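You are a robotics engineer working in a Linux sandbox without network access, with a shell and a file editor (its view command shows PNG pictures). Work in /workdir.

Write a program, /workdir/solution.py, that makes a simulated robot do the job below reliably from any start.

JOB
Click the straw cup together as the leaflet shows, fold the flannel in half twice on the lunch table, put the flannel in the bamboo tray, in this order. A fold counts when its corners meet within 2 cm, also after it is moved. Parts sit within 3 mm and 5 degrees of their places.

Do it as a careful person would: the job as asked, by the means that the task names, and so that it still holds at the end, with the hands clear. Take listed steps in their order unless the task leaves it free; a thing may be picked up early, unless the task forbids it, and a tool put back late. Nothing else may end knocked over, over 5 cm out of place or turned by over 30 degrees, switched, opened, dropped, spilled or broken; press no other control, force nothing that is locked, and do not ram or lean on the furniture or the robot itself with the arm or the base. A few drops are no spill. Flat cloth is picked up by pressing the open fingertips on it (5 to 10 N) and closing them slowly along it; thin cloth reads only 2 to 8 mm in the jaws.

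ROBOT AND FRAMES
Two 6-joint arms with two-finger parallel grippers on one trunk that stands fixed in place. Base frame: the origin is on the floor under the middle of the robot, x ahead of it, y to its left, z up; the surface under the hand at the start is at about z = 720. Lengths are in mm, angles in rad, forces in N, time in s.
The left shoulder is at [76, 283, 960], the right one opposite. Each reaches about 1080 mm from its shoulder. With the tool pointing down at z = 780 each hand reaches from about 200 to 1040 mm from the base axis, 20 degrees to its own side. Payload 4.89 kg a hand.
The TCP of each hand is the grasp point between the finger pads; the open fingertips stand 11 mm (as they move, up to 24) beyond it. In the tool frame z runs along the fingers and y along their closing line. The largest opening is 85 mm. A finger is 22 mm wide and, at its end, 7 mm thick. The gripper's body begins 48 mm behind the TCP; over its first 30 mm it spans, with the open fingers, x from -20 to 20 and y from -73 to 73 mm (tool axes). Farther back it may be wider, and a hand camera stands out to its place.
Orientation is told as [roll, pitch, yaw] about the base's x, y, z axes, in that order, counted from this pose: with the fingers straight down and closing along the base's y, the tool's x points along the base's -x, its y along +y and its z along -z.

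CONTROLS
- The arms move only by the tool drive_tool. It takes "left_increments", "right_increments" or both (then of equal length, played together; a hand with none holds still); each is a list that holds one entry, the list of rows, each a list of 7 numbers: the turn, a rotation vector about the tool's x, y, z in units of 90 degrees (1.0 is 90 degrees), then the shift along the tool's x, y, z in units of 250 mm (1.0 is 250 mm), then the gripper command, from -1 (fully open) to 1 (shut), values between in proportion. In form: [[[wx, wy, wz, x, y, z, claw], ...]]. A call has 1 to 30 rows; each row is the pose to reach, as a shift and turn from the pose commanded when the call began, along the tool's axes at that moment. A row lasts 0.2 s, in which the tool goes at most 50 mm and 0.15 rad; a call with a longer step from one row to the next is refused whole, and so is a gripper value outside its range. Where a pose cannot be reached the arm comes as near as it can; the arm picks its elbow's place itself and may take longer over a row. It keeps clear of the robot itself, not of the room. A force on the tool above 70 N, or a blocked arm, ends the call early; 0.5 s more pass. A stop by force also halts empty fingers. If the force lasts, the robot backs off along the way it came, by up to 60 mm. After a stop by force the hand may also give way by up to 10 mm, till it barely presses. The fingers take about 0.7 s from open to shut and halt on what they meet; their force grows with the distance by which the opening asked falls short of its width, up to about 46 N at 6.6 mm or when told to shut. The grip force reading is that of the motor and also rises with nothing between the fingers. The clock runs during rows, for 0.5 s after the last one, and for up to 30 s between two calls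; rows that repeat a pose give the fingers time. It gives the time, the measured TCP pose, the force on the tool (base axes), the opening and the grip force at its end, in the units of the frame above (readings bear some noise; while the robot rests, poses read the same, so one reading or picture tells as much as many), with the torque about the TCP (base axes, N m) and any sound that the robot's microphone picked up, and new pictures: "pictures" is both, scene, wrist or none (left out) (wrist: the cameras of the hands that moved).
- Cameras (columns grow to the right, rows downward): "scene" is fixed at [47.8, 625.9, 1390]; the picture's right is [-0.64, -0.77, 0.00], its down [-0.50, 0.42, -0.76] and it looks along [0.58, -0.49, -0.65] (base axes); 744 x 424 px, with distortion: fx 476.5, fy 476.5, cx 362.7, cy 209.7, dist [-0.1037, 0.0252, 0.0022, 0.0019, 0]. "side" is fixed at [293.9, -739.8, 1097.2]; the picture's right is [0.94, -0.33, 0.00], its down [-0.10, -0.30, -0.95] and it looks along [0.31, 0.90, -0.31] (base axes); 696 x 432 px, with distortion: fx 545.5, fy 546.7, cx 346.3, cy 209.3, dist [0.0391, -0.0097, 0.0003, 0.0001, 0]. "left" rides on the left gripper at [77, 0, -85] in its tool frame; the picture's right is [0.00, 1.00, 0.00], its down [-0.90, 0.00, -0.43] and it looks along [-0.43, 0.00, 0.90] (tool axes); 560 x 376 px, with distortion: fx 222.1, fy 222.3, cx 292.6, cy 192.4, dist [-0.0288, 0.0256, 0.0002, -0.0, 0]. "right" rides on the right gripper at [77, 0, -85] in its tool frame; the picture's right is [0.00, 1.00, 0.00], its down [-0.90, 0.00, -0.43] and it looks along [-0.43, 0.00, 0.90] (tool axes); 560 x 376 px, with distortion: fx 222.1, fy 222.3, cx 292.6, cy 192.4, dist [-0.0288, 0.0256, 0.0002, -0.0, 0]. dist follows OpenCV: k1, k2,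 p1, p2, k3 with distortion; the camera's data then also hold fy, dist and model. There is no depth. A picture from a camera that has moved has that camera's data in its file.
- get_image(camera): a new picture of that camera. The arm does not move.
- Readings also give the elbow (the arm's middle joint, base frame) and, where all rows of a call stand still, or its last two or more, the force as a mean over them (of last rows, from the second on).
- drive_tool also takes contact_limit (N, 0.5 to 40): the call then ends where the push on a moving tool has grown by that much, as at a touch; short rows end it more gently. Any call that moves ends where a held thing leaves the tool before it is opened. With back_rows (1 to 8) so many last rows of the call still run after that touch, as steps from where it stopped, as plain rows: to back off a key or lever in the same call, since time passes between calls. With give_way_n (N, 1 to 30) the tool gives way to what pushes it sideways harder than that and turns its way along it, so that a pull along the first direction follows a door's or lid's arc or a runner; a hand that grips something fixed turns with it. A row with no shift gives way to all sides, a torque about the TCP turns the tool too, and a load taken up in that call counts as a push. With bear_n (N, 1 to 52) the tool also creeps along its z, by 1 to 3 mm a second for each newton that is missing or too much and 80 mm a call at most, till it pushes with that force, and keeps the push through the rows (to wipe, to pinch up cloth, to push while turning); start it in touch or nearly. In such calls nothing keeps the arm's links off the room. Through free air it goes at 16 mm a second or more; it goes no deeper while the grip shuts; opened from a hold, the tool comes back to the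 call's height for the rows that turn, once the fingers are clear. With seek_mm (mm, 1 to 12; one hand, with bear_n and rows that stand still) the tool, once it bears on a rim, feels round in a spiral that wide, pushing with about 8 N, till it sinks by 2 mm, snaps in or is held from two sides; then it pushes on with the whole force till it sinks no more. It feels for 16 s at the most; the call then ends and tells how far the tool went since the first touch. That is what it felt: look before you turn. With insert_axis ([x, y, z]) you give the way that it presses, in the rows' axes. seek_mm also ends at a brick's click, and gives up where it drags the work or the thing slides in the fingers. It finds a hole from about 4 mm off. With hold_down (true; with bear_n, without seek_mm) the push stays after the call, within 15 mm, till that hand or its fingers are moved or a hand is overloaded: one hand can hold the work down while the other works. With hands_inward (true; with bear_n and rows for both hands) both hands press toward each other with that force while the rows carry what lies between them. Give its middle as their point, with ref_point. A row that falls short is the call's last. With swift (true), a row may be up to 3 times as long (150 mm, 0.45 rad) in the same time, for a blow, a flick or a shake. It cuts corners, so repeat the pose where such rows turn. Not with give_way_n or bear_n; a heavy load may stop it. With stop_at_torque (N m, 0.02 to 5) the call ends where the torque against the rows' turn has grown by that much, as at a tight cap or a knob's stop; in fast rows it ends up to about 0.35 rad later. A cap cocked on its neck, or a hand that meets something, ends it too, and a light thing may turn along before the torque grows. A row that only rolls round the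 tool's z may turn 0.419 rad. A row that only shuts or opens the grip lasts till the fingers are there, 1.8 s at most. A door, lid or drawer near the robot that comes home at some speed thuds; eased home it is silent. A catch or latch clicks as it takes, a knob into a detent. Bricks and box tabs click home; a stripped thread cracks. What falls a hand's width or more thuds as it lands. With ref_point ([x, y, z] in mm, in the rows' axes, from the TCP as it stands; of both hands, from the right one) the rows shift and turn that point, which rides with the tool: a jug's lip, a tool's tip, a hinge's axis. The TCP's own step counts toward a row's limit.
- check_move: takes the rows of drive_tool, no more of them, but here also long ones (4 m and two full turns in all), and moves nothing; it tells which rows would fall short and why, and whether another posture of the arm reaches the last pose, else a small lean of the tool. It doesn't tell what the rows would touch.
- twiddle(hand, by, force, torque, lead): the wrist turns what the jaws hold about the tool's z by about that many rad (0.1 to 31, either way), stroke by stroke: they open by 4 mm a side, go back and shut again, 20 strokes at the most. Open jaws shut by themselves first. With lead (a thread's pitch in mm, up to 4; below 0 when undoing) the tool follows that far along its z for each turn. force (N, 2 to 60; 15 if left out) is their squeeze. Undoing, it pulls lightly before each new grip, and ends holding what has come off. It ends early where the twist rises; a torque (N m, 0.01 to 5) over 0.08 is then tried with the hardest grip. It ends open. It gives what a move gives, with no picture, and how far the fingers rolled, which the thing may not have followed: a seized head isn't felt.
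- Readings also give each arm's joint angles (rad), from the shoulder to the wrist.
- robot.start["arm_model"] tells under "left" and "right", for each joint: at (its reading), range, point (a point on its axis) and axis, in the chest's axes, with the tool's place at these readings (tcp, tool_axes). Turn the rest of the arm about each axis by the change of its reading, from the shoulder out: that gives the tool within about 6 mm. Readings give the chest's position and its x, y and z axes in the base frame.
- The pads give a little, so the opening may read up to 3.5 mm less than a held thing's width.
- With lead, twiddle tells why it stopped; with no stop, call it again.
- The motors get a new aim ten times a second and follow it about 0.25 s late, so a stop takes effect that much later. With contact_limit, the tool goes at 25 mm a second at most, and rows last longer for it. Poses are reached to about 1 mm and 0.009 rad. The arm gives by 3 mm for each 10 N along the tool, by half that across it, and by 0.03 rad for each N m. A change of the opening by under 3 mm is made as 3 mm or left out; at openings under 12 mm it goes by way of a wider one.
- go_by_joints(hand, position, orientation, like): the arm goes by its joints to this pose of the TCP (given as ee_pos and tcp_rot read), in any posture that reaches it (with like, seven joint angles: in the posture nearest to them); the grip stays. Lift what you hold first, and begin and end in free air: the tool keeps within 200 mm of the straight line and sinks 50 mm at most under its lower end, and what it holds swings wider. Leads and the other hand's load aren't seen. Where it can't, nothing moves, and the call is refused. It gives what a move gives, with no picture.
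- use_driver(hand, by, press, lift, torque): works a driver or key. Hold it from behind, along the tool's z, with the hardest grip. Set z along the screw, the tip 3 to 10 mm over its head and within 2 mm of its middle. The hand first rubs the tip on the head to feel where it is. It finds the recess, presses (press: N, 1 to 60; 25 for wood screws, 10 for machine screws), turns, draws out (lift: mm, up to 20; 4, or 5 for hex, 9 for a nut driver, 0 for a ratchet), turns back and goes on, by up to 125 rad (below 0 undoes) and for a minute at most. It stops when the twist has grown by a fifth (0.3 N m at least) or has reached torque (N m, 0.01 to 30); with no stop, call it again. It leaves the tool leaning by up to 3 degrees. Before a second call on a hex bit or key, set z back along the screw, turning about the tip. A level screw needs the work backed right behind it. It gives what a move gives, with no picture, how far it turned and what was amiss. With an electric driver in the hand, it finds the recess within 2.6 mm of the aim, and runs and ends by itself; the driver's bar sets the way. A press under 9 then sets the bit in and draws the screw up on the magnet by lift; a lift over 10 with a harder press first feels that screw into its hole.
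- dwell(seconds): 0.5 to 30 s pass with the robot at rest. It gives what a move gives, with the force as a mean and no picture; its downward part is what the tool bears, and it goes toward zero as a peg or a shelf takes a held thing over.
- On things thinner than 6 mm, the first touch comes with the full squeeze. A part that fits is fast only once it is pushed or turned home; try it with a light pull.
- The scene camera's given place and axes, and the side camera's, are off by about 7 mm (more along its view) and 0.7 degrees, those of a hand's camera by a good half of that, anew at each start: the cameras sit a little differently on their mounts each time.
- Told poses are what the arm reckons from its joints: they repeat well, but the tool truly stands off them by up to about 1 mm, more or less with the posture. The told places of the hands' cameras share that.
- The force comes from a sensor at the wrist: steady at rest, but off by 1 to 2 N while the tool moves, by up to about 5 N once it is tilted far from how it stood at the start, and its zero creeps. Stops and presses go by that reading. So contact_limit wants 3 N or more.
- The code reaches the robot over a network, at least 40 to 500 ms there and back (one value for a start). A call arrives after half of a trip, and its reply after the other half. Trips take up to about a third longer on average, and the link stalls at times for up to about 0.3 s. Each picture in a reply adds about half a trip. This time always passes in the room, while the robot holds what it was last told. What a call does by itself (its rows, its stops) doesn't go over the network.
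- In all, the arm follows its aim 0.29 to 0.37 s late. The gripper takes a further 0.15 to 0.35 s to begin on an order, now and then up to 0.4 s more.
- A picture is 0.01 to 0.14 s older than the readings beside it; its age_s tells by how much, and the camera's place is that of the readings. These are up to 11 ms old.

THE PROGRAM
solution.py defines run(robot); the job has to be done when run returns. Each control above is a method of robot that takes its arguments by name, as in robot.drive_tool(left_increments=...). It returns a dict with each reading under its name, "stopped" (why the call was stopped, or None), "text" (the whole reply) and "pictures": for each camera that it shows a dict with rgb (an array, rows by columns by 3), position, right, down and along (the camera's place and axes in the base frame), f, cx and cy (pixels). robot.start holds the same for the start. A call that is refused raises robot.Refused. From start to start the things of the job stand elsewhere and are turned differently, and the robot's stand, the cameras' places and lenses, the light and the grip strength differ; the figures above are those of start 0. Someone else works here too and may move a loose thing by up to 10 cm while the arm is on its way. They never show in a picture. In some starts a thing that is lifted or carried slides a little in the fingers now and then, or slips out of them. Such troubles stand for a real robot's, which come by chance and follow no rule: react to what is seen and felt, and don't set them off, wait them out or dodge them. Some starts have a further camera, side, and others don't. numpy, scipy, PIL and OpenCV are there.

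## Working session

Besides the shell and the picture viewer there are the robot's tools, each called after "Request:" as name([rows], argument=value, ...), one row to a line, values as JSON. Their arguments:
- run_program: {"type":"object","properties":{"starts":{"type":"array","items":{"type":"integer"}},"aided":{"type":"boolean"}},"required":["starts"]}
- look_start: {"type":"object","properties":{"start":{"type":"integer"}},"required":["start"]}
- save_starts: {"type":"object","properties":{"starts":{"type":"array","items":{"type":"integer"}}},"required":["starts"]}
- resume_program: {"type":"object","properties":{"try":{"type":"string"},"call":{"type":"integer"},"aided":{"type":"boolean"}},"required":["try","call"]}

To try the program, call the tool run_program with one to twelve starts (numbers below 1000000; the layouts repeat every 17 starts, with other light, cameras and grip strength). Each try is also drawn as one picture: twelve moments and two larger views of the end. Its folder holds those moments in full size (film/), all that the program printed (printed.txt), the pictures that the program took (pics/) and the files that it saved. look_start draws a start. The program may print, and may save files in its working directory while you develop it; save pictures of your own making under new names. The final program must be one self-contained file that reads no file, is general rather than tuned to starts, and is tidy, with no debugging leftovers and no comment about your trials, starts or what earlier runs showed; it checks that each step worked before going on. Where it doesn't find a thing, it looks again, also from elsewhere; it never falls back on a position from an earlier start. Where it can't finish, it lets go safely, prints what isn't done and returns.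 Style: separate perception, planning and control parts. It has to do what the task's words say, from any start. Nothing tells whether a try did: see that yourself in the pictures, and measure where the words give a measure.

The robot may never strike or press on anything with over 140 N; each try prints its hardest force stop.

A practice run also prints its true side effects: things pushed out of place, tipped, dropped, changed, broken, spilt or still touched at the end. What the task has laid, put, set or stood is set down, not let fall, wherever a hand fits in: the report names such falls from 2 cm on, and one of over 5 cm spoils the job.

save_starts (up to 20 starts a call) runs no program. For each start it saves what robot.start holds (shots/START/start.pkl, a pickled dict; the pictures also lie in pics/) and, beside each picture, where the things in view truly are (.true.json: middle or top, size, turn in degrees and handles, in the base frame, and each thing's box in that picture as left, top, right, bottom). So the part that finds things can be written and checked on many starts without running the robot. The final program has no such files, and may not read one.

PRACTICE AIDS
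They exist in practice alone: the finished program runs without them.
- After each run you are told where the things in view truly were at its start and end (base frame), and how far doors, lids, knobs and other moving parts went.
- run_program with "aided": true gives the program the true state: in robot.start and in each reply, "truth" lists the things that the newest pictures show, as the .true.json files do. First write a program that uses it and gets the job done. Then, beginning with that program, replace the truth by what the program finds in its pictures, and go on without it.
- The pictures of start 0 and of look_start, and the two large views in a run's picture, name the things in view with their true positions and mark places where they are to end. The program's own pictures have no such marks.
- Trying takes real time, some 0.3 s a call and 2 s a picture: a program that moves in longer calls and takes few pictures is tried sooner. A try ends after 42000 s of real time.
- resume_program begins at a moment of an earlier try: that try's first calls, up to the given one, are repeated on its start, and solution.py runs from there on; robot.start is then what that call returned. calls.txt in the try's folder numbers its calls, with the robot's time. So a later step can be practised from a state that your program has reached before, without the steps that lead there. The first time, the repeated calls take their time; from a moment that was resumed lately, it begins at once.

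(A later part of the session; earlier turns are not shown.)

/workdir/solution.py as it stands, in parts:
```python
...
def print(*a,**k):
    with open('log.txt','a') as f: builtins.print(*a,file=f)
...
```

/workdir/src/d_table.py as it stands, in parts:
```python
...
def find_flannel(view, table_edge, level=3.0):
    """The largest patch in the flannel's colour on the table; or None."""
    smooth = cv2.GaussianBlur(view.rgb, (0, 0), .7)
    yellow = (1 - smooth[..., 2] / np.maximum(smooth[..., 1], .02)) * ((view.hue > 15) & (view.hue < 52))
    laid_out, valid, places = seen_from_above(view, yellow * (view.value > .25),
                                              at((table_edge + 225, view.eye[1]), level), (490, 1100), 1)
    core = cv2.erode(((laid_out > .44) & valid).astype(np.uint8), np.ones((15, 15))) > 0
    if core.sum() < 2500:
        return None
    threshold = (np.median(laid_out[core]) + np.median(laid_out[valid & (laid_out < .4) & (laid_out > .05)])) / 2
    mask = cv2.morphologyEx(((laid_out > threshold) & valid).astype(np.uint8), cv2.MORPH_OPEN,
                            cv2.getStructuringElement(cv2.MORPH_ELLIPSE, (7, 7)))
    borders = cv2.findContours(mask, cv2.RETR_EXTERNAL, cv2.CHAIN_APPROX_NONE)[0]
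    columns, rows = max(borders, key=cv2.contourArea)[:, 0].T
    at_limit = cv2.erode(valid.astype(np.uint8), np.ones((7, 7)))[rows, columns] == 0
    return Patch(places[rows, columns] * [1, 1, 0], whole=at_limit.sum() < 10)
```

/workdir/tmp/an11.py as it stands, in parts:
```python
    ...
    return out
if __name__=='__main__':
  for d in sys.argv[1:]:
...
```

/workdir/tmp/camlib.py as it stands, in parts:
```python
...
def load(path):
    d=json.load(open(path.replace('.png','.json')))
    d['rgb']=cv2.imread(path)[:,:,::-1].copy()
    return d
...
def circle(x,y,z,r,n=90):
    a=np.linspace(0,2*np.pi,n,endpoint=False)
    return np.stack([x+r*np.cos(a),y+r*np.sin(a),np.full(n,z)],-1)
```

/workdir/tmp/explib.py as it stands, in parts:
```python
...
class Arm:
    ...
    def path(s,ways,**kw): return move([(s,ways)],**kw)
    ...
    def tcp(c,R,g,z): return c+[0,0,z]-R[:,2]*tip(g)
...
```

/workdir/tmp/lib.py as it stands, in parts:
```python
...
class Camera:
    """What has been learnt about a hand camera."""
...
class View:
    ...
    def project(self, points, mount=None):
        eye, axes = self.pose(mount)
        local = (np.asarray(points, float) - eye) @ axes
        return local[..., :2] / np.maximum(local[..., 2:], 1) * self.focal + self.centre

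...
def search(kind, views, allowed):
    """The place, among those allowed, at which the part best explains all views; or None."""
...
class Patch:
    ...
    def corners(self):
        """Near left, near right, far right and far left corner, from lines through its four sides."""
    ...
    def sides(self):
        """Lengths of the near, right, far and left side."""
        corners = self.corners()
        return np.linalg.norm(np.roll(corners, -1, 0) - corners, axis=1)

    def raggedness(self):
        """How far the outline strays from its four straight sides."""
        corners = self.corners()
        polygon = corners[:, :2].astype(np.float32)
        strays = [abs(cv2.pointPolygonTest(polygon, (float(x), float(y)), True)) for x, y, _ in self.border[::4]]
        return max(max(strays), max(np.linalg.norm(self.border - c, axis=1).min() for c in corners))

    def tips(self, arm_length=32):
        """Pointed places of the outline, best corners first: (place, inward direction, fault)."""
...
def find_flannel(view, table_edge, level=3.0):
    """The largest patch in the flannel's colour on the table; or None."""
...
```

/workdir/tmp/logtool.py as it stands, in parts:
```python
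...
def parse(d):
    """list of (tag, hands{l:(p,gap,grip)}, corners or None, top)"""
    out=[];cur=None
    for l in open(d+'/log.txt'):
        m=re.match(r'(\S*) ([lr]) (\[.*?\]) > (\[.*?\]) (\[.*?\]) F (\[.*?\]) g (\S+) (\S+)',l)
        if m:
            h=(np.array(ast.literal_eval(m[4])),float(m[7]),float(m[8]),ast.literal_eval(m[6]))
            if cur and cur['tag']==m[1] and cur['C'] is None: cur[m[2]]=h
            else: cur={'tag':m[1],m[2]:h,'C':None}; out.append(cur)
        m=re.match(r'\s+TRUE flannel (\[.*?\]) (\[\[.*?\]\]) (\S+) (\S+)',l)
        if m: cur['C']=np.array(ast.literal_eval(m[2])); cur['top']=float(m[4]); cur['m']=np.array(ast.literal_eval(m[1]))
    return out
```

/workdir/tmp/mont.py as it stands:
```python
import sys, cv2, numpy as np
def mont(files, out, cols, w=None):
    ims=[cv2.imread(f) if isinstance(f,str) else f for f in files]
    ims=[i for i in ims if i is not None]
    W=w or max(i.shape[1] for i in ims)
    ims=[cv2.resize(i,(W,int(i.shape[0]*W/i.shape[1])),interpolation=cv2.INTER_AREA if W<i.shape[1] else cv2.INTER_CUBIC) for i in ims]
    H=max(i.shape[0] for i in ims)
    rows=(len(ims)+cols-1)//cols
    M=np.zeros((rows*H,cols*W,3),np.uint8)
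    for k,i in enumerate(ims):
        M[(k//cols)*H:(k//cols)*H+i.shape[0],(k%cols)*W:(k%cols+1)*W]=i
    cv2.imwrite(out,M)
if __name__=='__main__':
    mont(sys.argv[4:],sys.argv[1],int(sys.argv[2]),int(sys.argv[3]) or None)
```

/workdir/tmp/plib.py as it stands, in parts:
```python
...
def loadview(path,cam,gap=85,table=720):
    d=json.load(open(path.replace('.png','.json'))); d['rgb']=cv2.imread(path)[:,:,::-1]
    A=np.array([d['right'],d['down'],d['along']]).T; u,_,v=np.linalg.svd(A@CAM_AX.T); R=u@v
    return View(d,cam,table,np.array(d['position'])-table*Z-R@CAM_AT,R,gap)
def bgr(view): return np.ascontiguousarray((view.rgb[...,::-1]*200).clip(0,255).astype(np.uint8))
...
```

View /workdir/start0/pics/000_scene.png

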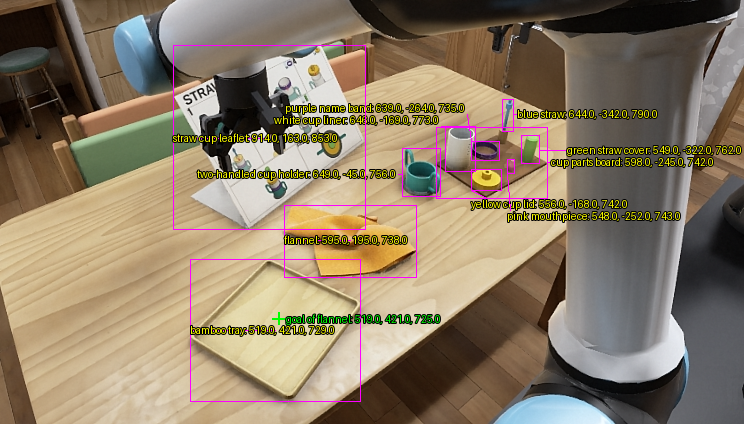

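```bash
cd /workdir && cat solution.py | tail -32; ls runs | tail -14; ls runs/014_start0/pics 2>/dev/null | head -80 | tr '\n' ' '; cat shots/0/pics/000_scene.true.json | python3 -c "
import json,sys
T=json.load(sys.stdin); T=T if isinstance(T,list) else T.get('things',T)
for t in T: print(json.dumps(t)[:420])"
```

```text
    L.go(p-[0,0,8],step=4,contact_limit=4,tag='touch'); zi=(L.m-Rk[:,1]*s*op/2+Rk[:,2]*tip(op))[2]-1.5
    gs=[74,64,54,46,38,32,26,20,14,0,0]; gz=[op]+gs[:8]+[16,16]
    L.path([(*pose(k,zi),q) for q,k in zip(gs,gz)],hold=1,tag='close')
    Rg=tilt(L.R,n,-back); tl=phi-back
    r=L.path([(L.p+[0,0,10],),(fpose([*Q,zi+25],Rg,-s,16),Rg)],step=10,tag='lift',pictures='wrist'); tp(r,'flannel'); print('SCOOP',round(zi,1),r['left_finger_gap'],np.array(truth(r,'flannel')['own_corners'])[[2,1,0,3],2])
    T=truth(r,'bamboo') or truth(L.robot.start,'bamboo'); tc=np.array(T['centre'][:2])
    ds=[np.array([np.cos(t),np.sin(t)]) for t in np.radians(T['yaw']+90*np.arange(4))]; d=max(ds,key=lambda d:d@unit(tc-m))
    turn=ang(d)-ang(e); p0=Q; p1=tc+rot2(Q-m,turn); D=np.linalg.norm(p1-p0); ways=[]
    for t in np.linspace(0,1,11)[1:]:
        P=(1-t)**3*p0+3*(1-t)**2*t*(p0+e*D/3)+3*(1-t)*t*t*(p1-d*D/2.5)+t**3*p1
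        v=(1-t)**2*e*D/3+2*(1-t)*t*(p1-d*D/2.5-p0-e*D/3)+t*t*d*D/2.5
        Rk=Rot.from_euler('z',ang(v)-ang(e),degrees=True).as_matrix()@Rg; ways.append((fpose([*P,zi+(H if t<.85 else 25)],Rk,-s,16),Rk))
    E=np.r_[p1,zi+9]; n2=rot2(n,turn)
    r=L.path(ways+[(fpose(E,Rk,-s,16),)],step=22,pictures='wrist',tag='drag'); tp(r,'flannel')
    gs=[14,28,42,56,70,70,70]; gz=[16,16,28,42,56,70,70]; ways=[]
    for i,(q,k) in enumerate(zip(gs,gz)):
        Rj=tilt(Rk,n2,-np.clip(tl,0,7.*i)); ways.append((fpose(E+[0,0,.05*i],Rj,-s,k),Rj,q))
    r=L.path(ways+[(fpose(E+[0,0,50],Rj,-s,70),Rj),([*(E[:2]-d*30),900],yawR(0,15),85)],step=20,pictures='both',tag='release'); tp(r,'flannel')
    stack(r,f'TRAY back {back} H {H}',d)
    print('   at',((np.array(truth(r,'flannel')['centre'][:2])-tc)@np.array([d,[-d[1],d[0]]]).T).round(),np.array(truth(r,'bamboo')['centre'][:2])-tc,np.array(truth(r,'flannel')['own_corners'])[[2,1,0,3],2])
    return r
def run(robot):
    k=int(np.argmin(np.abs(np.array(IDX)-robot.start['left_ee_pos'][0])))
    k=[0,2,3,4,5,6,7,8,9,10,11,13].index(k)
    L=Arm(robot,'left');R=Arm(robot,'right')
    O=np.array(truth(robot.start,'lunch table')['top'][:2])
    if not prelude(robot,L,R,O): return
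    r=lay(L,R,O)
    if truth(r,'flannel')['lies_open']<0.9: return
    r=fold1H(r,L,R,O,*[(0,60,30),(0,80,45),(0,80,30),(1,60,30),(1,80,45),(1,30,30)][k%6])
    r,e=valley2(r,L,O)
    corner_scoop(r,L,e,[0,20,35,50][k%4])
013_start8
013_start9
014_start0
014_start10
014_start11
014_start13
014_start2
014_start3
014_start4
014_start5
014_start6
014_start7
014_start8
014_start9
000_left.json 000_left.png 000_right.json 000_right.png 000_scene.json 000_scene.png 000_side.json 000_side.png 001_right.json 001_right.png 004_right.json 004_right.png 008_right.json 008_right.png 008_scene.json 008_scene.png 016_left.json 016_left.png 016_scene.json 016_scene.png 018_right.json 018_right.png 023_right.json 023_right.png 024_left.json 024_left.png 029_left.json 029_left.png 035_left.json 035_left.png 035_right.json 035_right.png 035_scene.json 035_scene.png 043_scene.json 043_scene.png 048_left.json 048_left.png 048_right.json 048_right.png 048_scene.json 048_scene.png 049_left.json 049_left.png 053_left.json 053_left.png 054_left.json 054_left.png 055_left.json 055_left.png 057_left.json 057_left.png 057_scene.json 057_scene.png 058_left.json 058_left.png 062_left.json 062_left.png 063_left.json 063_left.png 064_left.json 064_left.png 064_scene.json 064_scene.png {"name": "two-handled cup holder", "centre": [649.0, -45.0, 756.0], "size": [140.0, 84.0, 72.0], "yaw": -11.0, "tilt": 0, "foot_top_z": [720.0, 792.0], "box": [402, 148, 440, 196]}
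{"name": "white cup liner", "centre": [646.0, -169.0, 773.0], "size": [60.0, 60.0, 90.0], "yaw": -93.0, "tilt": 0, "foot_top_z": [728.0, 818.0], "box": [445, 126, 475, 171]}
{"name": "purple name band", "centre": [639.0, -264.0, 735.0], "size": [67.0, 67.0, 14.0], "yaw": -93.0, "tilt": 0, "foot_top_z": [728.0, 742.0], "box": [471, 141, 499, 160]}
{"name": "blue straw", "centre": [644.0, -342.0, 790.0], "size": [16.0, 16.0, 124.0], "yaw": -93.0, "tilt": 0, "foot_top_z": [728.0, 852.0], "box": [502, 99, 513, 131]}
{"name": "yellow cup lid", "centre": [556.0, -168.0, 742.0], "size": [66.0, 66.0, 28.0], "yaw": -93.0, "tilt": 0, "foot_top_z": [728.0, 756.0], "box": [471, 169, 501, 190]}
{"name": "pink mouthpiece", "centre": [548.0, -252.0, 743.0], "size": [15.0, 15.0, 30.0], "yaw": -93.0, "tilt": 0, "foot_top_z": [728.0, 758.0], "box": [507, 159, 514, 173]}
{"name": "green straw cover", "centre": [549.0, -322.0, 762.0], "size": [29.0, 29.0, 68.0], "yaw": -93.0, "tilt": 0, "foot_top_z": [728.0, 796.0], "box": [521, 135, 539, 163]}
{"name": "flannel", "centre": [595.0, 195.0, 738.0], "corners": [[757.0, 214.0, 723.0], [760.0, 241.0, 727.0], [561.0, 301.0, 725.0], [488.0, 127.0, 736.0]], "top_z": 775.0, "own_corners": [[499.0, 207.0, 723.0], [582.0, 133.0, 723.0], [771.0, 226.0, 723.0], [561.0, 301.0, 725.0]], "lies_open": 0.38, "box": [284, 205, 416, 277]}
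{"name": "lunch table", "top": [750.0, 100.0, 720.0], "size": [760.0, 1360.0], "yaw": 180.0}
{"name": "cloth tray", "top": [519.0, 421.0, 725.0], "size": [200.0, 200.0], "yaw": -70.0}
{"name": "bamboo tray", "centre": [519.0, 421.0, 729.0], "size": [210.0, 210.0, 18.0], "yaw": -70.0, "tilt": 0, "foot_top_z": [720.0, 738.0], "box": [190, 259, 360, 401]}
{"name": "cup parts board", "centre": [598.0, -245.0, 742.0], "size": [230.0, 165.0, 45.0], "yaw": -93.0, "tilt": 0, "foot_top_z": [720.0, 765.0], "box": [436, 127, 547, 198]}
{"name": "straw cup leaflet", "centre": [914.0, 163.0, 853.0], "size": [420.0, 193.0, 265.0], "yaw": -75.0, "tilt": 0, "foot_top_z": [720.0, 985.0], "box": [173, 45, 365, 229]}
```

```bash
cd /workdir && cut -c1-230 runs/014_start0/log.txt | sed -n '10,75p' | grep -v "^  corr" | cut -c1-200 | head -70; head -3 runs/014_start0/calls.txt | cut -c1-200; sed -n '35,37p' runs/014_start0/calls.txt | cut -c1-200
```

```text
touch l [595.0, 195.0, 730.0] > [595.1, 194.4, 740.4] [-0.002, -0.002, 1.218] F [-1.0, 0.2, 2.2] g 85.2 0.1 row 15 (left hand): the force on the tool changed by as muc 28.9 30 
 l [595.1, 194.4, 738.9] > [595.2, 194.5, 739.7] [-0.002, -0.002, 1.218] F [-1.2, 0.0, 3.3] g 85.5 0.8  30.3 15 
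slide l [525.0, 40.0, 738.9] > [524.9, 40.1, 739.6] [-0.002, 0.0, 0.445] F [-0.1, 0.7, 1.4] g 85.2 0.5  33.2 39 
release l [585.0, 40.0, 930.0] > [585.8, 40.7, 929.8] [-0.002, 0.265, 0.002] F [0.4, -1.8, -1.0] g 85.2 0.1  36.5 23 
   TRUE flannel [528.0, 47.0, 736.0] [[450.0, 103.0, 723.0], [474.0, 14.0, 723.0], [684.0, -36.0, 723.0], [536.0, 180.0, 725.0]] 0.43 769.0
 l [550.0, 350.0, 900.0] > [549.0, 351.1, 899.3] [-0.004, 0.004, 0.002] F [-1.0, 0.2, 0.9] g 85.2 0.1  39.5 6 
above r [648.7, -17.2, 755.7] > [649.1, -17.1, 755.9] [0.0, 0.005, 1.082] F [-0.2, -0.1, 0.8] g 60.3 0.0  43.3 9 
touch r [648.7, -17.2, 734.7] > [649.4, -17.0, 742.6] [0.0, 0.004, 1.08] F [-0.5, -0.5, 2.3] g 60.3 0.6 row 6 (right hand): the force on the tool changed by as muc 45.9 13 
close r [648.7, -17.2, 745.1] > [648.3, -17.3, 747.3] [0.002, 0.0, 1.08] F [-1.1, -0.6, 7.1] g 3.9 46.2  50.5 37 
lift r [648.7, -17.2, 765.0] > [648.0, -17.3, 764.7] [0.002, 0.002, 1.08] F [-0.4, 0.0, 0.4] g 3.9 46.2  52.1 17 
   TRUE flannel [534.0, 45.0, 736.0] [[449.0, 101.0, 723.0], [475.0, 14.0, 725.0], [653.0, -28.0, 723.0], [536.0, 180.0, 725.0]] 0.43 767.0
PINCH 60 70 9 4 0.0 0 [3.9] [721.2]
above l [533.6, 140.1, 755.7] > [534.1, 139.9, 754.9] [0.003, 0.0, -0.058] F [-0.5, -0.5, 1.1] g 60.3 0.0  55.7 27 
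touch l [533.6, 140.1, 734.7] > [534.1, 140.3, 742.9] [0.002, 0.0, -0.059] F [-1.4, 0.4, 3.4] g 60.3 0.3 row 6 (left hand): the force on the tool changed by as much 58.1 19 
close l [533.6, 140.1, 745.4] > [533.6, 139.6, 747.7] [-0.002, -0.002, -0.06] F [0.0, -0.9, 6.8] g 5.1 28.0  63.0 65 
lift l [533.6, 140.1, 765.0] > [532.7, 140.1, 764.5] [0.0, 0.0, -0.06] F [-0.3, -0.3, 0.4] g 4.5 45.8  65.3 36 
   TRUE flannel [534.0, 48.0, 737.0] [[447.0, 102.0, 723.0], [475.0, 14.0, 725.0], [652.0, -28.0, 723.0], [533.0, 147.0, 728.0]] 0.42 766.0
PINCH 60 70 9 4 0.0 0 [4.5] [721.5]
up l [500.0, 167.0, 1070.0] > [499.5, 165.0, 1070.1] [0.002, 0.002, -1.222] F [-0.2, -4.4, 0.7] g 4.5 46.1  69.4 51 
up r [500.0, -57.0, 1070.0] > [498.7, -57.0, 1070.2] [0.003, -0.005, 1.222] F [-0.6, 3.6, -0.1] g 3.9 46.3  69.4 51 
   TRUE flannel [496.0, 67.0, 948.0] [[503.0, 223.0, 818.0], [478.0, -61.0, 804.0], [503.0, -70.0, 1028.0], [506.0, 166.0, 1034.0]] 0.15 1064.0
stretch l [500.0, 205.0, 1070.0] > [499.2, 166.0, 1070.9] [0.002, -0.002, -1.223] F [-0.2, -5.3, -0.3] g 4.5 45.5 row 3 (left hand): the force on the tool changed by as much 71.0 22 
stretch r [500.0, -95.0, 1070.0] > [497.6, -58.2, 1069.5] [0.003, -0.005, 1.223] F [-0.5, 4.0, 0.4] g 3.9 46.0 row 3 (left hand): the force on the tool changed by as much 71.0 22 
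lay l [688.0, 155.0, 754.0] > [688.1, 157.8, 752.9] [0.003, 0.009, -0.796] F [-0.2, -0.2, 0.3] g 4.5 45.9  78.2 89 
lay r [688.0, -47.2, 754.0] > [690.4, -48.6, 755.4] [-0.003, 0.002, 0.792] F [0.3, 0.6, 3.1] g 3.9 45.3  78.2 89 
   TRUE flannel [605.0, 50.0, 725.0] [[449.0, 184.0, 723.0], [485.0, -106.0, 724.0], [695.0, -70.0, 724.0], [697.0, 166.0, 722.0]] 0.87 747.0
release l [600.0, 185.0, 930.0] > [598.4, 185.1, 929.8] [-0.007, 0.262, 0.007] F [0.1, -1.0, -0.2] g 85.2 0.1  82.3 27 
release r [600.0, -75.0, 930.0] > [601.7, -76.5, 930.8] [-0.005, 0.26, -0.005] F [-0.8, 0.0, 2.1] g 85.2 0.1  82.3 27 
   TRUE flannel [611.0, 50.0, 723.0] [[449.0, 184.0, 723.0], [485.0, -106.0, 724.0], [763.0, -81.0, 723.0], [737.0, 201.0, 728.0]] 0.98 734.0
SIDES [289. 292. 279. 283.] 734.0 600
above l [597.2, 156.8, 747.1] > [597.8, 157.1, 746.7] [-0.002, 0.001, -1.442] F [-0.3, -0.4, 0.7] g 76.5 0.0  87.8 11 
above r [624.0, -57.4, 747.1] > [624.2, -56.8, 746.4] [0.0, -0.002, 1.697] F [0.1, -0.4, 0.6] g 76.5 0.0  87.8 11 
touch l [597.2, 156.8, 728.1] > [598.0, 156.9, 738.4] [-0.002, 0.001, -1.44] F [-1.0, -0.9, 2.9] g 76.5 0.2 row 5 (left hand): the force on the tool changed by as much 89.8 11 
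touch r [624.0, -57.4, 728.1] > [624.2, -56.8, 738.3] [0.0, -0.002, 1.695] F [-0.3, -0.1, 2.5] g 76.5 0.9 row 5 (right hand): the force on the tool changed by as muc 91.7 15 
close l [597.2, 156.8, 745.3] > [597.9, 156.6, 747.8] [0.002, 0.0, -1.441] F [-1.3, -0.4, 5.6] g 7.2 21.7  101.0 103 
close r [624.0, -57.4, 745.2] > [624.4, -57.0, 747.5] [-0.003, 0.002, 1.693] F [-0.3, -0.1, 6.8] g 7.5 18.2  101.0 103 
lift l [597.2, 156.8, 775.0] > [597.6, 156.7, 774.9] [0.002, 0.0, -1.441] F [-0.6, -0.1, 0.2] g 7.2 21.7  102.6 18 
lift r [624.0, -57.4, 775.0] > [623.5, -57.7, 774.2] [0.0, 0.002, 1.693] F [-0.4, -0.1, 0.1] g 7.5 18.4  102.6 18 
   TRUE flannel [610.0, 51.0, 734.0] [[487.0, 188.0, 723.0], [526.0, -104.0, 724.0], [729.0, -86.0, 723.0], [694.0, 204.0, 728.0]] 0.74 767.0
TRY1 [ 38.  41. -34. -42.] [7.2, 7.5] [724.3 724.2]
hang l [425.7, 162.9, 892.0] > [426.4, 162.7, 892.2] [-1.046, 0.009, -1.565] F [3.3, -2.8, -1.7] g 7.2 20.9  107.0 50 
hang r [425.9, -53.0, 892.0] > [425.7, -53.0, 891.6] [1.044, 0.0, 1.573] F [0.3, -2.5, 2.5] g 7.5 17.9  107.0 50 
   TRUE flannel [401.0, 56.0, 834.0] [[397.0, 205.0, 772.0], [386.0, -87.0, 781.0], [409.0, -93.0, 768.0], [403.0, 196.0, 770.0]] 0.14 900.0
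land l [460.7, 162.9, 820.0] > [460.9, 162.6, 820.0] [-1.047, 0.009, -1.565] F [2.1, -3.1, -1.8] g 7.2 20.8  109.9 31 
land r [460.9, -53.0, 820.0] > [460.7, -53.1, 819.1] [1.044, 0.0, 1.575] F [-0.4, -1.5, 3.6] g 7.5 17.6  109.9 31 
   TRUE flannel [427.0, 56.0, 768.0] [[395.0, 205.0, 723.0], [395.0, -86.0, 723.0], [405.0, -93.0, 723.0], [406.0, 199.0, 723.0]] 0.25 829.0
fold1 l [566.9, 162.9, 770.8] > [567.2, 163.1, 770.7] [-0.527, 0.004, -1.562] F [1.2, -1.8, -1.1] g 7.2 20.7  113.0 41 
fold1 r [567.1, -53.0, 770.8] > [566.7, -53.0, 769.9] [0.524, -0.002, 1.574] F [-0.1, -0.5, 1.9] g 7.5 17.3  113.0 41 
   TRUE flannel [514.0, 56.0, 734.0] [[445.0, 207.0, 723.0], [448.0, -88.0, 730.0], [458.0, -93.0, 723.0], [462.0, 200.0, 723.0]] 0.45 771.0
release l [582.0, 162.9, 856.7] > [581.7, 162.5, 857.2] [-0.002, 0.0, -1.562] F [-0.9, -0.4, 0.2] g 36.0 0.0  116.7 31 
release r [582.1, -53.0, 856.8] > [581.9, -53.1, 856.3] [-0.004, -0.003, 1.573] F [0.6, 0.0, 0.4] g 36.3 0.1  116.7 31 
 l [550.0, 70.0, 930.0] > [550.1, 70.1, 929.7] [-0.002, 0.262, -0.002] F [-0.2, -0.5, -0.5] g 85.2 0.1  120.3 10 
 r [550.0, -300.0, 930.0] > [549.2, -299.9, 929.4] [0.002, 0.26, -0.001] F [0.0, -0.4, 1.0] g 84.9 0.0  120.3 10 
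   TRUE flannel [517.0, 56.0, 727.0] [[445.0, 207.0, 723.0], [448.0, -88.0, 730.0], [458.0, -93.0, 723.0], [462.0, 200.0, 723.0]] 0.5 755.0
FOLD1 0 60 30 [(17, 7), (10, 5)] 755.0 0.5 921
above l [498.0, -74.6, 759.9] > [497.9, -74.6, 760.1] [0.121, -0.002, 0.002] F [-0.7, -0.1, 0.7] g 60.3 0.0  123.4 7 
touch l [498.0, -74.6, 728.9] > [497.9, -74.8, 743.1] [0.119, -0.002, 0.0] F [-0.4, 0.4, 2.3] g 60.3 0.0 row 7 (left hand): the force on the tool changed by as much 126.0 14 
close l [498.1, -50.5, 748.5] > [499.5, -51.3, 751.8] [0.124, -0.002, 0.0] F [0.5, -1.9, 7.0] g 9.6 45.2  130.5 52 
lift l [498.1, -50.5, 773.2] > [498.1, -50.0, 773.2] [0.121, -0.002, -0.002] F [-0.3, 0.2, 0.4] g 8.4 40.2  132.1 25 
   TRUE flannel [516.0, 53.0, 732.0] [[442.0, 199.0, 723.0], [459.0, -71.0, 769.0], [466.0, -64.0, 751.0], [459.0, 192.0, 723.0]] 0.47 778.0
TRY2 [  8. -17. -29.   8.] [  3. -11.  -8.   3.] 8.4 728.2
fold2 l [498.4, 173.7, 758.3] > [499.1, 174.7, 759.2] [-1.038, 0.002, -0.004] F [0.7, -2.0, -1.0] g 7.2 34.5  137.1 56 
   TRUE flannel [512.0, 122.0, 737.0] [[443.0, 202.0, 723.0], [461.0, 154.0, 772.0], [466.0, 148.0, 762.0], [460.0, 195.0, 723.0]] 0.26 773.0
open l [498.4, 149.2, 782.0] > [498.7, 149.3, 782.5] [-1.046, 0.0, -0.004] F [1.4, -1.8, -2.0] g 75.6 0.0  140.3 33 
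   TRUE flannel [515.0, 130.0, 736.0] [[444.0, 212.0, 723.0], [467.0, 206.0, 747.0], [468.0, 179.0, 771.0], [460.0, 204.0, 723.0]] 0.27 782.0
release l [558.4, 133.3, 900.0] > [559.0, 132.9, 901.1] [0.005, 0.264, 0.002] F [-0.7, -1.0, -0.3] g 85.2 0.1  145.3 27 
1 3.0 s drive_tool
2 5.5 s drive_tool
3 7.7 s drive_tool
35 120.3 s drive_tool
36 123.4 s drive_tool
37 126.0 s drive_tool
```

```bash
cd /workdir && cat > tmp/t3.py <<'EOF'
from plib import *
import ast
def truth_at(run,n):
    t=open(run+'/calls.txt').read().split('\n')[n-1].split()[1]
    L=open(run+'/log.txt').read().split('\n')
    for i,l in enumerate(L):
        if re.search(r' '+re.escape(t)+r' \d+ ',l):
            for k in (1,2):
                if 'TRUE flannel' in L[i+k]:
                    m=re.match(r'\s+TRUE flannel (\[.*?\]) (\[\[.*?\]\]) (\S+) (\S+)',L[i+k]); return np.array(ast.literal_eval(m[2])),float(m[3]),l.split()[0]
if __name__=='__main__':
    ims=[]
    for run in sorted(glob.glob('runs/014_*')):
        s=int(run.split('start')[1]); T=json.load(open(f'shots/{s}/pics/000_scene.true.json')); T=T if isinstance(T,list) else T.get('things',T)
        O=next(t for t in T if 'lunch' in t['name'])['top']; edge=O[0]-400
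        cams={h:Camera() for h in('left','right')}
        for h in cams: loadview(f'{run}/pics/000_{h}.png',cams[h])
        for p in sorted(glob.glob(run+'/pics/*_left.png')+glob.glob(run+'/pics/*_right.png')):
            n=int(os.path.basename(p)[:3]); h=p.split('_')[-1][:-4]
            if n==0: continue
            v=loadview(p,cams[h]); tr=truth_at(run,n)
            if v.tcp[2]<170 or tr is None or tr[1]<.4: continue
            P=find_flannel(v,edge)
            if P is None or not P.whole: continue
            C=P.corners(); D=np.array([min((c-t)[:2] for t in tr[0]) if 0 else (c-tr[0][np.argmin(np.linalg.norm(tr[0][:,:2]-c[:2],axis=1))])[:2] for c in C])
            print(s,n,h,'open',tr[1],'area',round(P.area/292**2,2),'sides',P.sides().round(),'rag',round(P.raggedness()),'d',D.round().tolist())
            im=bgr(v); cv2.polylines(im,[v.project(P.border+3*Z).astype(np.int32)],True,(255,0,0),1)
            for c in C: cv2.circle(im,tuple(v.project(c+3*Z).astype(int).tolist()),4,(0,0,255),1)
            for c in tr[0]: cv2.circle(im,tuple(v.project(c-720*Z).astype(int).tolist()),2,(0,160,0),-1)
            for t in P.tips()[:4]: cv2.circle(im,tuple(v.project(t[0]+3*Z).astype(int).tolist()),7,(255,0,255),1)
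            cv2.putText(im,f'{s} {n} {h}',(5,20),0,.6,(0,0,255),2); cv2.imwrite(f'/tmp/f_{s:02d}_{n:03d}{h[0]}.png',im)
EOF
rm -f /tmp/f_*; time python3 tmp/t3.py
```

```text
0 16 left open 0.43 area 0.45 sides [230. 325.  69. 238.] rag 25 d [[6.0, 11.0], [-75.0, -68.0], [33.0, -31.0], [41.0, 37.0]]Traceback (most recent call last):
  File "/workdir/tmp/t3.py", line 21, in <module>
    v=loadview(p,cams[h]); tr=truth_at(run,n)
                              ~~~~~~~~^^^^^^^
  File "/workdir/tmp/t3.py", line 4, in truth_at
    t=open(run+'/calls.txt').read().split('\n')[n-1].split()[1]
      ~~~~~~~~~~~~~~~~~~~~~~~~~~~~~~~~~~~~~~~~~~~~~~~~~~~~~~^^^
IndexError: list index out of range

real	0m1.610s
user	0m1.607s
sys	0m0.214s
```

```bash
cd /workdir && wc -l runs/014_start0/calls.txt; tail -3 runs/014_start0/calls.txt; sed -n '14,18p;26,30p' runs/014_start0/calls.txt; cat runs/014_start0/pics/035_left.json
```

```text
48 runs/014_start0/calls.txt
46 157.7 s drive_tool
47 163.3 s drive_tool
48 168.5 s drive_tool
14 43.3 s drive_tool
15 45.9 s drive_tool
16 50.5 s drive_tool
17 52.1 s drive_tool
18 55.7 s drive_tool
26 87.8 s drive_tool
27 89.8 s drive_tool
28 91.7 s drive_tool
29 101.0 s drive_tool
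30 102.6 s drive_tool
{"position": [546.8, 185.5, 1031.0], "right": [-0.0094, 0.9999, -0.0073], "down": [0.9832, 0.0106, 0.1823], "along": [0.1823, -0.0055, -0.9832], "f": 222.1, "cx": 292.6, "cy": 192.4, "fy": 222.3, "dist": [-0.0288, 0.0256, 0.0002, -0.0, 0], "model": "radial", "age_s": 0.118}
```

```bash
cd /workdir && python3 - <<'EOF'
s=open('tmp/t3.py').read()
a=s.index('def truth_at'); b=s.index("if __name__")
s=s[:a]+'''def truth_at(run,v,h):
    L=open(run+'/log.txt').read().split('\\n'); best=None
    for i,l in enumerate(L):
        m=re.search(r' '+h[0]+r' \\[.*?\\] > (\\[.*?\\])',l)
        if m:
            d=np.linalg.norm(np.array(ast.literal_eval(m[1]))-720*Z-v.tcp)
            for k in (1,2):
                if i+k<len(L) and 'TRUE flannel' in L[i+k] and d<1.5 and (best is None or d<best[0]):
                    m=re.match(r'\\s+TRUE flannel (\\[.*?\\]) (\\[\\[.*?\\]\\]) (\\S+) (\\S+)',L[i+k]); best=d,(np.array(ast.literal_eval(m[2])),float(m[3]),l.split()[0]); break
    return best and best[1]
'''+s[b:]
s=s.replace('truth_at(run,n)','truth_at(run,v,h)').replace('tr[1]<.4','tr[1]<.1')
open('tmp/t3.py','w').write(s)
EOF
rm -f /tmp/f_*; time python3 tmp/t3.py
```

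```text
0 48 left open 0.5 area 0.53 sides [307. 144. 310. 151.] rag 9 d [[-6.0, 2.0], [-6.0, -9.0], [127.0, -8.0], [128.0, 10.0]]
10 16 left open 0.43 area 0.44 sides [226. 315.  67. 238.] rag 23 d [[6.0, 9.0], [-94.0, 21.0], [-3.0, -21.0], [9.0, 45.0]]
11 16 left open 0.42 area 0.22 sides [  5. 290.  82. 266.] rag 81 d [[-62.0, 37.0], [-63.0, 32.0], [6.0, -2.0], [-6.0, 79.0]]
11 47 left open 0.47 area 0.47 sides [305. 125. 310. 134.] rag 19 d [[-1.0, 3.0], [-3.0, -3.0], [116.0, -11.0], [134.0, 5.0]]
11 56 left open 0.24 area 0.26 sides [157. 135. 159. 146.] rag 11 d [[0.0, 2.0], [-13.0, -137.0], [123.0, -142.0], [140.0, -4.0]]
11 64 left open 0.26 area 0.28 sides [141. 160. 161. 167.] rag 9 d [[-97.0, -92.0], [4.0, -191.0], [115.0, -106.0], [6.0, 14.0]]
13 16 left open 0.43 area 0.43 sides [226. 320.  69. 231.] rag 24 d [[3.0, 6.0], [-99.0, 23.0], [-3.0, -23.0], [8.0, 45.0]]
13 57 left open 0.25 area 0.27 sides [159. 150. 153. 145.] rag 13 d [[1.0, 3.0], [-27.0, -129.0], [96.0, -153.0], [107.0, -0.0]]
13 64 left open 0.26 area 0.29 sides [161. 155. 159. 152.] rag 13 d [[2.0, 8.0], [-58.0, -112.0], [86.0, -170.0], [133.0, -40.0]]
2 48 left open 0.47 area 0.48 sides [301. 132. 301. 141.] rag 9 d [[-10.0, -4.0], [-7.0, -7.0], [125.0, -7.0], [123.0, 1.0]]
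3 16 left open 0.44 area 0.44 sides [219. 310.  85. 227.] rag 34 d [[2.0, 8.0], [-92.0, 22.0], [-4.0, -14.0], [12.0, 70.0]]
5 63 left open 0.27 area 0.3 sides [170. 148. 155. 167.] rag 15 d [[-15.0, 13.0], [-23.0, -141.0], [109.0, -164.0], [145.0, -13.0]]
8 16 left open 0.43 area 0.44 sides [225. 296.  67. 269.] rag 26 d [[2.0, 8.0], [-82.0, -62.0], [-32.0, -17.0], [26.0, 16.0]]
8 65 left open 0.27 area 0.25 sides [166. 155. 169. 110.] rag 14 d [[3.0, 15.0], [-83.0, -109.0], [48.0, -192.0], [80.0, -36.0]]
9 19 left open 0.42 area 0.44 sides [225. 318.  65. 239.] rag 28 d [[1.0, 5.0], [-99.0, 28.0], [-5.0, -20.0], [17.0, 41.0]]
real	0m14.657s
user	0m15.158s
sys	0m0.685s
```

```bash
cd /workdir && sed -i 's/if P is None or not P.whole: continue/if P is None: print(s,n,h,"none"); continue/; s/print(s,n,h,.open.,/print(s,n,h,P.whole,"open",/' tmp/t3.py && rm -f /tmp/f_*; python3 tmp/t3.py | grep -E "open (0.9|1.0)|none" | head -30; ls /tmp/f_00* /tmp/f_02*; python3 tmp/mont.py tmp/m.png 3 560 $(ls /tmp/f_00* /tmp/f_11* | head -12)
```

```text
0 35 left False open 0.98 area 0.9 sides [300. 234. 312. 326.] rag 92 d [[-7.0, -4.0], [-0.0, -11.0], [-46.0, -14.0], [29.0, 12.0]]
0 35 right False open 0.98 area 0.89 sides [295. 296. 298. 269.] rag 97 d [[-4.0, 3.0], [-5.0, 0.0], [12.0, -0.0], [-24.0, 9.0]]
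10 35 left False open 0.98 area 0.89 sides [298. 239. 303. 315.] rag 89 d [[-6.0, -3.0], [-3.0, -8.0], [-43.0, -6.0], [20.0, 6.0]]
10 35 right False open 0.98 area 0.85 sides [287. 291. 293. 252.] rag 86 d [[-2.0, -4.0], [-5.0, 2.0], [9.0, 3.0], [-39.0, 2.0]]
11 34 left False open 0.98 area 0.88 sides [296. 230. 311. 324.] rag 93 d [[-0.0, -2.0], [4.0, -7.0], [-47.0, -16.0], [32.0, 8.0]]
11 34 right False open 0.98 area 0.89 sides [294. 294. 295. 273.] rag 94 d [[-7.0, 4.0], [-5.0, 1.0], [8.0, 1.0], [-24.0, 8.0]]
13 35 left False open 0.98 area 0.87 sides [297. 228. 305. 316.] rag 86 d [[-7.0, -3.0], [-3.0, -8.0], [-58.0, -12.0], [23.0, 5.0]]
13 35 right False open 0.98 area 0.84 sides [287. 296. 294. 249.] rag 93 d [[3.0, -10.0], [2.0, -6.0], [16.0, -7.0], [-35.0, -4.0]]
2 35 right False open 0.99 area 0.92 sides [297. 305. 302. 270.] rag 94 d [[-10.0, -2.0], [-7.0, -5.0], [15.0, -3.0], [-29.0, 9.0]]
3 35 left False open 0.98 area 0.86 sides [292. 225. 302. 316.] rag 82 d [[-5.0, -2.0], [-1.0, -2.0], [-54.0, -5.0], [22.0, 10.0]]
3 35 right False open 0.98 area 0.39 sides [162. 280.  95. 304.] rag 66 d [[13.0, -129.0], [2.0, 1.0], [4.0, 5.0], [4.0, 101.0]]
4 35 right False open 0.98 area 0.88 sides [294. 302. 293. 265.] rag 100 d [[-6.0, -1.0], [-3.0, -4.0], [13.0, 2.0], [-30.0, 5.0]]
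5 34 right False open 0.96 area 0.87 sides [295. 294. 303. 256.] rag 99 d [[-0.0, 1.0], [2.0, -4.0], [34.0, -2.0], [-29.0, 9.0]]
6 34 right False open 0.98 area 0.9 sides [296. 310. 306. 258.] rag 104 d [[-3.0, 1.0], [-0.0, -3.0], [24.0, -1.0], [-31.0, 12.0]]
7 35 right False open 0.99 area 0.89 sides [295. 320. 308. 227.] rag 79 d [[-3.0, 2.0], [-4.0, -2.0], [21.0, -1.0], [-66.0, 22.0]]
8 35 right False open 0.98 area 0.89 sides [293. 298. 298. 269.] rag 96 d [[-5.0, 2.0], [-5.0, -0.0], [9.0, -5.0], [-22.0, 6.0]]
9 38 right False open 0.98 area 0.87 sides [292. 296. 295. 265.] rag 96 d [[-4.0, -3.0], [-2.0, -3.0], [9.0, -2.0], [-29.0, 3.0]]
/tmp/f_00_035l.png
/tmp/f_00_035r.png
/tmp/f_00_048l.png
/tmp/f_00_048r.png
/tmp/f_02_035r.png
/tmp/f_02_048l.png
/tmp/f_02_048r.png
```

View /workdir/tmp/m.png

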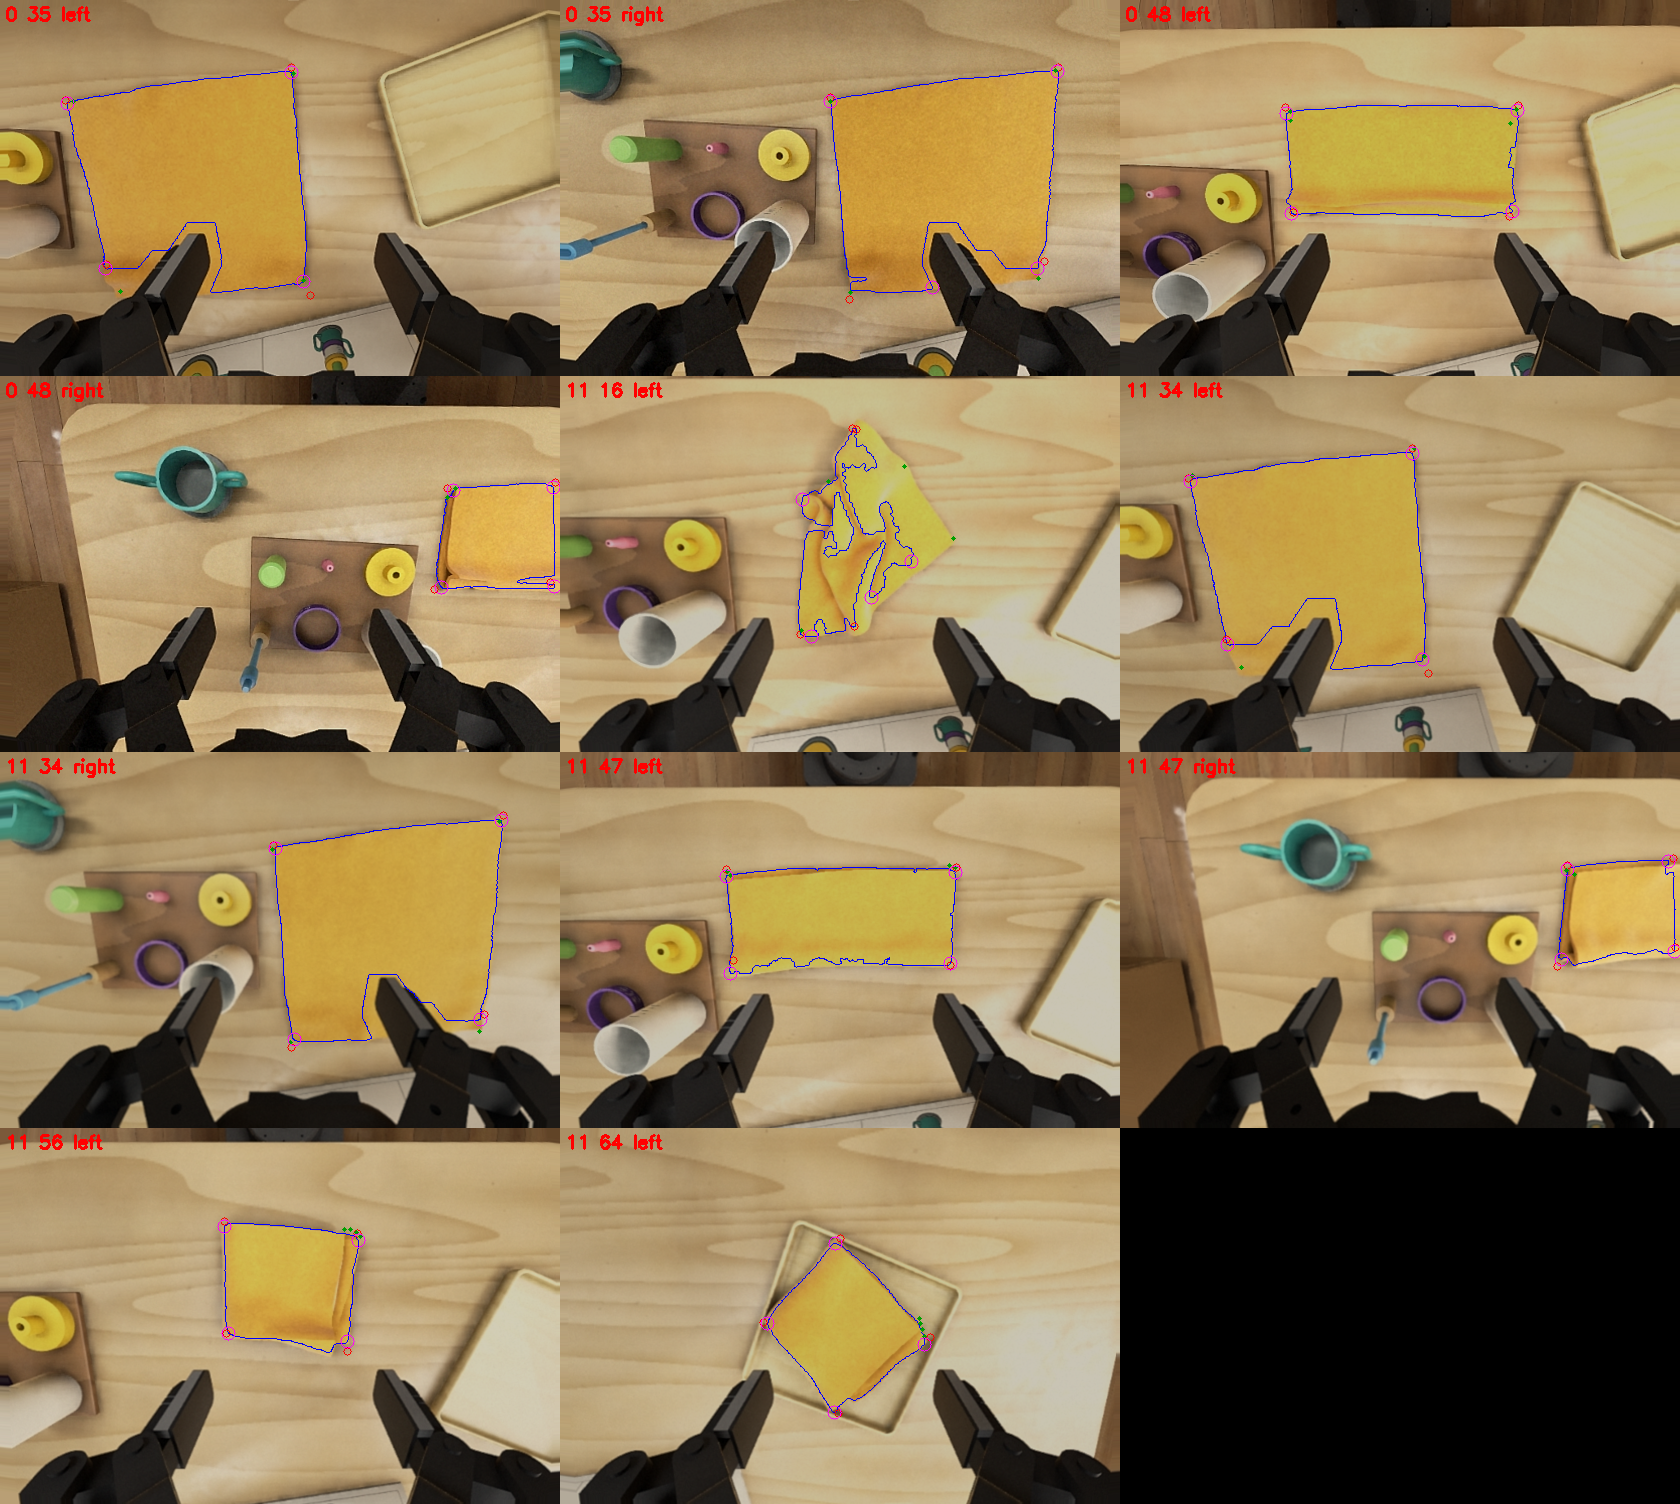

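```bash
cd /workdir && sed -i 's/(view.hue > 15) & (view.hue < 52)/(view.hue > 15) \& (view.hue < 68)/' src/d_table.py && python3 - <<'EOF'
import pickle,json
d=pickle.load(open('shots/0/start.pkl','rb'))
print([k for k in d])
print(json.dumps(d['arm_model']['right'],default=lambda o:o.tolist())[:1500])
import numpy as np
for s in range(17):
    d=pickle.load(open(f'shots/{s}/start.pkl','rb')); print(s,d['left_ee_pos'],d['right_ee_pos'],d['chest position'],d['left_tcp_rot'][2])
EOF
cp solution.py tmp/exp14_full.py
cat > solution.py <<'EOF'
import numpy as np
def run(robot):
    for rows in ([[0,0,0,0,0,.1,-1],[0,.8,0,0,0,.1,-1]], [[0,0,0,0,0,.1,-1],[0,0,1.5,0,0,.1,-1],[0,0,2.4,0,0,.1,-1]], [[0,0,0,0,0,.1,-1],[0,0,0,-3,0,.1,-1],[0,0,0,-3.1,0,.1,-1]]):
        r=robot.check_move(right_increments=[rows]); print({k:v for k,v in r.items() if k!='pictures'})
    r=robot.drive_tool(right_increments=[[[0,0,0,0,0,-.02,-1]]]); print(list(r)); print(r['text'])
    r=robot.get_image(camera='right'); print(list(r)); print(r['text'])
EOF
```

```text
['stopped', 'text', 'time_s', 'left_ee_pos', 'left_tcp_rot', 'left_contact_force', 'left_ft_torque', 'left_finger_gap', 'left_grip_force', 'left_joint angles', 'left_elbow', 'right_ee_pos', 'right_tcp_rot', 'right_contact_force', 'right_ft_torque', 'right_finger_gap', 'right_grip_force', 'right_joint angles', 'right_elbow', 'chest position', 'chest axes', 'pictures', 'arm_model']
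{"at": [0.07837, 0.19548, 0.0, 1.64707, 1.84185, 1.5708, 0.07871], "range": [[-2.96706, 2.96706], [-1.65806, 1.95477], [0.0, 0.0], [0.03491, 2.86234], [-1.15192, 4.76475], [-2.96706, 2.96706], [-3.05433, 3.05433]], "point": [[60.0, -420.0, 0.0], [49.2, -282.4, 0.0], [49.2, -282.4, 0.0], [141.7, -406.6, 416.9], [518.2, -377.0, 311.7], [508.2, -250.4, 311.7], [607.9, -242.6, 211.7]], "axis": [[0.0, 0.0, 1.0], [-0.0782, 0.9969, 0.0], [0.0, 0.0, 0.0], [-0.0782, 0.9969, 0.0], [0.0782, -0.9969, 0.0], [-0.9969, -0.0782, 0.0005], [-0.0005, 0.0, -1.0]], "slides": [false, false, false, false, false, false, false], "tcp": [607.8, -242.6, 69.6], "tool_axes": [[-1.0, 0.0003, 0.0005], [0.0003, 1.0, 0.0], [-0.0005, 0.0, -1.0]]}
0 [648.5, 355.4, 968.9] [607.9, -242.9, 1029.6] [0.1, 0.1, 960.1] 0.0
1 [690.1, 389.9, 1032.8] [532.6, -174.8, 1060.6] [-0.2, -0.1, 960.2] -0.002
2 [692.9, 251.3, 1015.5] [525.2, -195.8, 1070.4] [0.0, 0.1, 960.0] 0.0
3 [523.5, 200.7, 1021.5] [672.4, -337.0, 999.0] [0.1, 0.2, 960.0] -0.002
4 [534.2, 170.1, 1072.8] [501.5, -318.5, 1026.5] [-0.0, -0.1, 960.0] 0.0
5 [598.5, 271.7, 980.2] [613.3, -237.2, 1026.2] [0.0, -0.1, 959.9] -0.002
6 [610.4, 347.5, 1032.9] [525.4, -195.6, 1079.4] [0.0, -0.2, 960.1] 0.0
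7 [720.2, 251.5, 977.6] [637.8, -470.4, 1037.7] [0.1, 0.1, 960.1] -0.002
8 [521.7, 324.3, 1059.2] [593.3, -218.6, 1076.7] [0.2, 0.1, 960.0] 0.0
9 [629.2, 116.0, 1003.7] [518.4, -397.9, 994.4] [-0.1, -0.1, 959.9] 0.0
10 [513.9, 224.8, 994.1] [634.3, -263.1, 1040.6] [-0.0, 0.0, 960.0] 0.001
11 [668.2, 271.5, 998.7] [546.2, -294.0, 1032.1] [0.1, -0.1, 960.1] -0.001
12 [578.6, 300.5, 1002.4] [534.8, -167.2, 1064.5] [0.0, 0.1, 960.1] -0.002
13 [700.4, 269.1, 978.9] [521.8, -204.6, 1053.9] [0.1, -0.0, 960.0] -0.002
14 [533.8, 172.8, 1074.5] [545.9, -324.3, 1039.5] [-0.0, 0.0, 960.1] 0.001
15 [677.3, 271.6, 1049.3] [592.5, -167.8, 1001.7] [-0.0, -0.0, 960.1] 0.0
16 [599.1, 196.3, 991.0] [372.2, -637.6, 1037.0] [-0.1, 0.2, 960.1] 0.0
```

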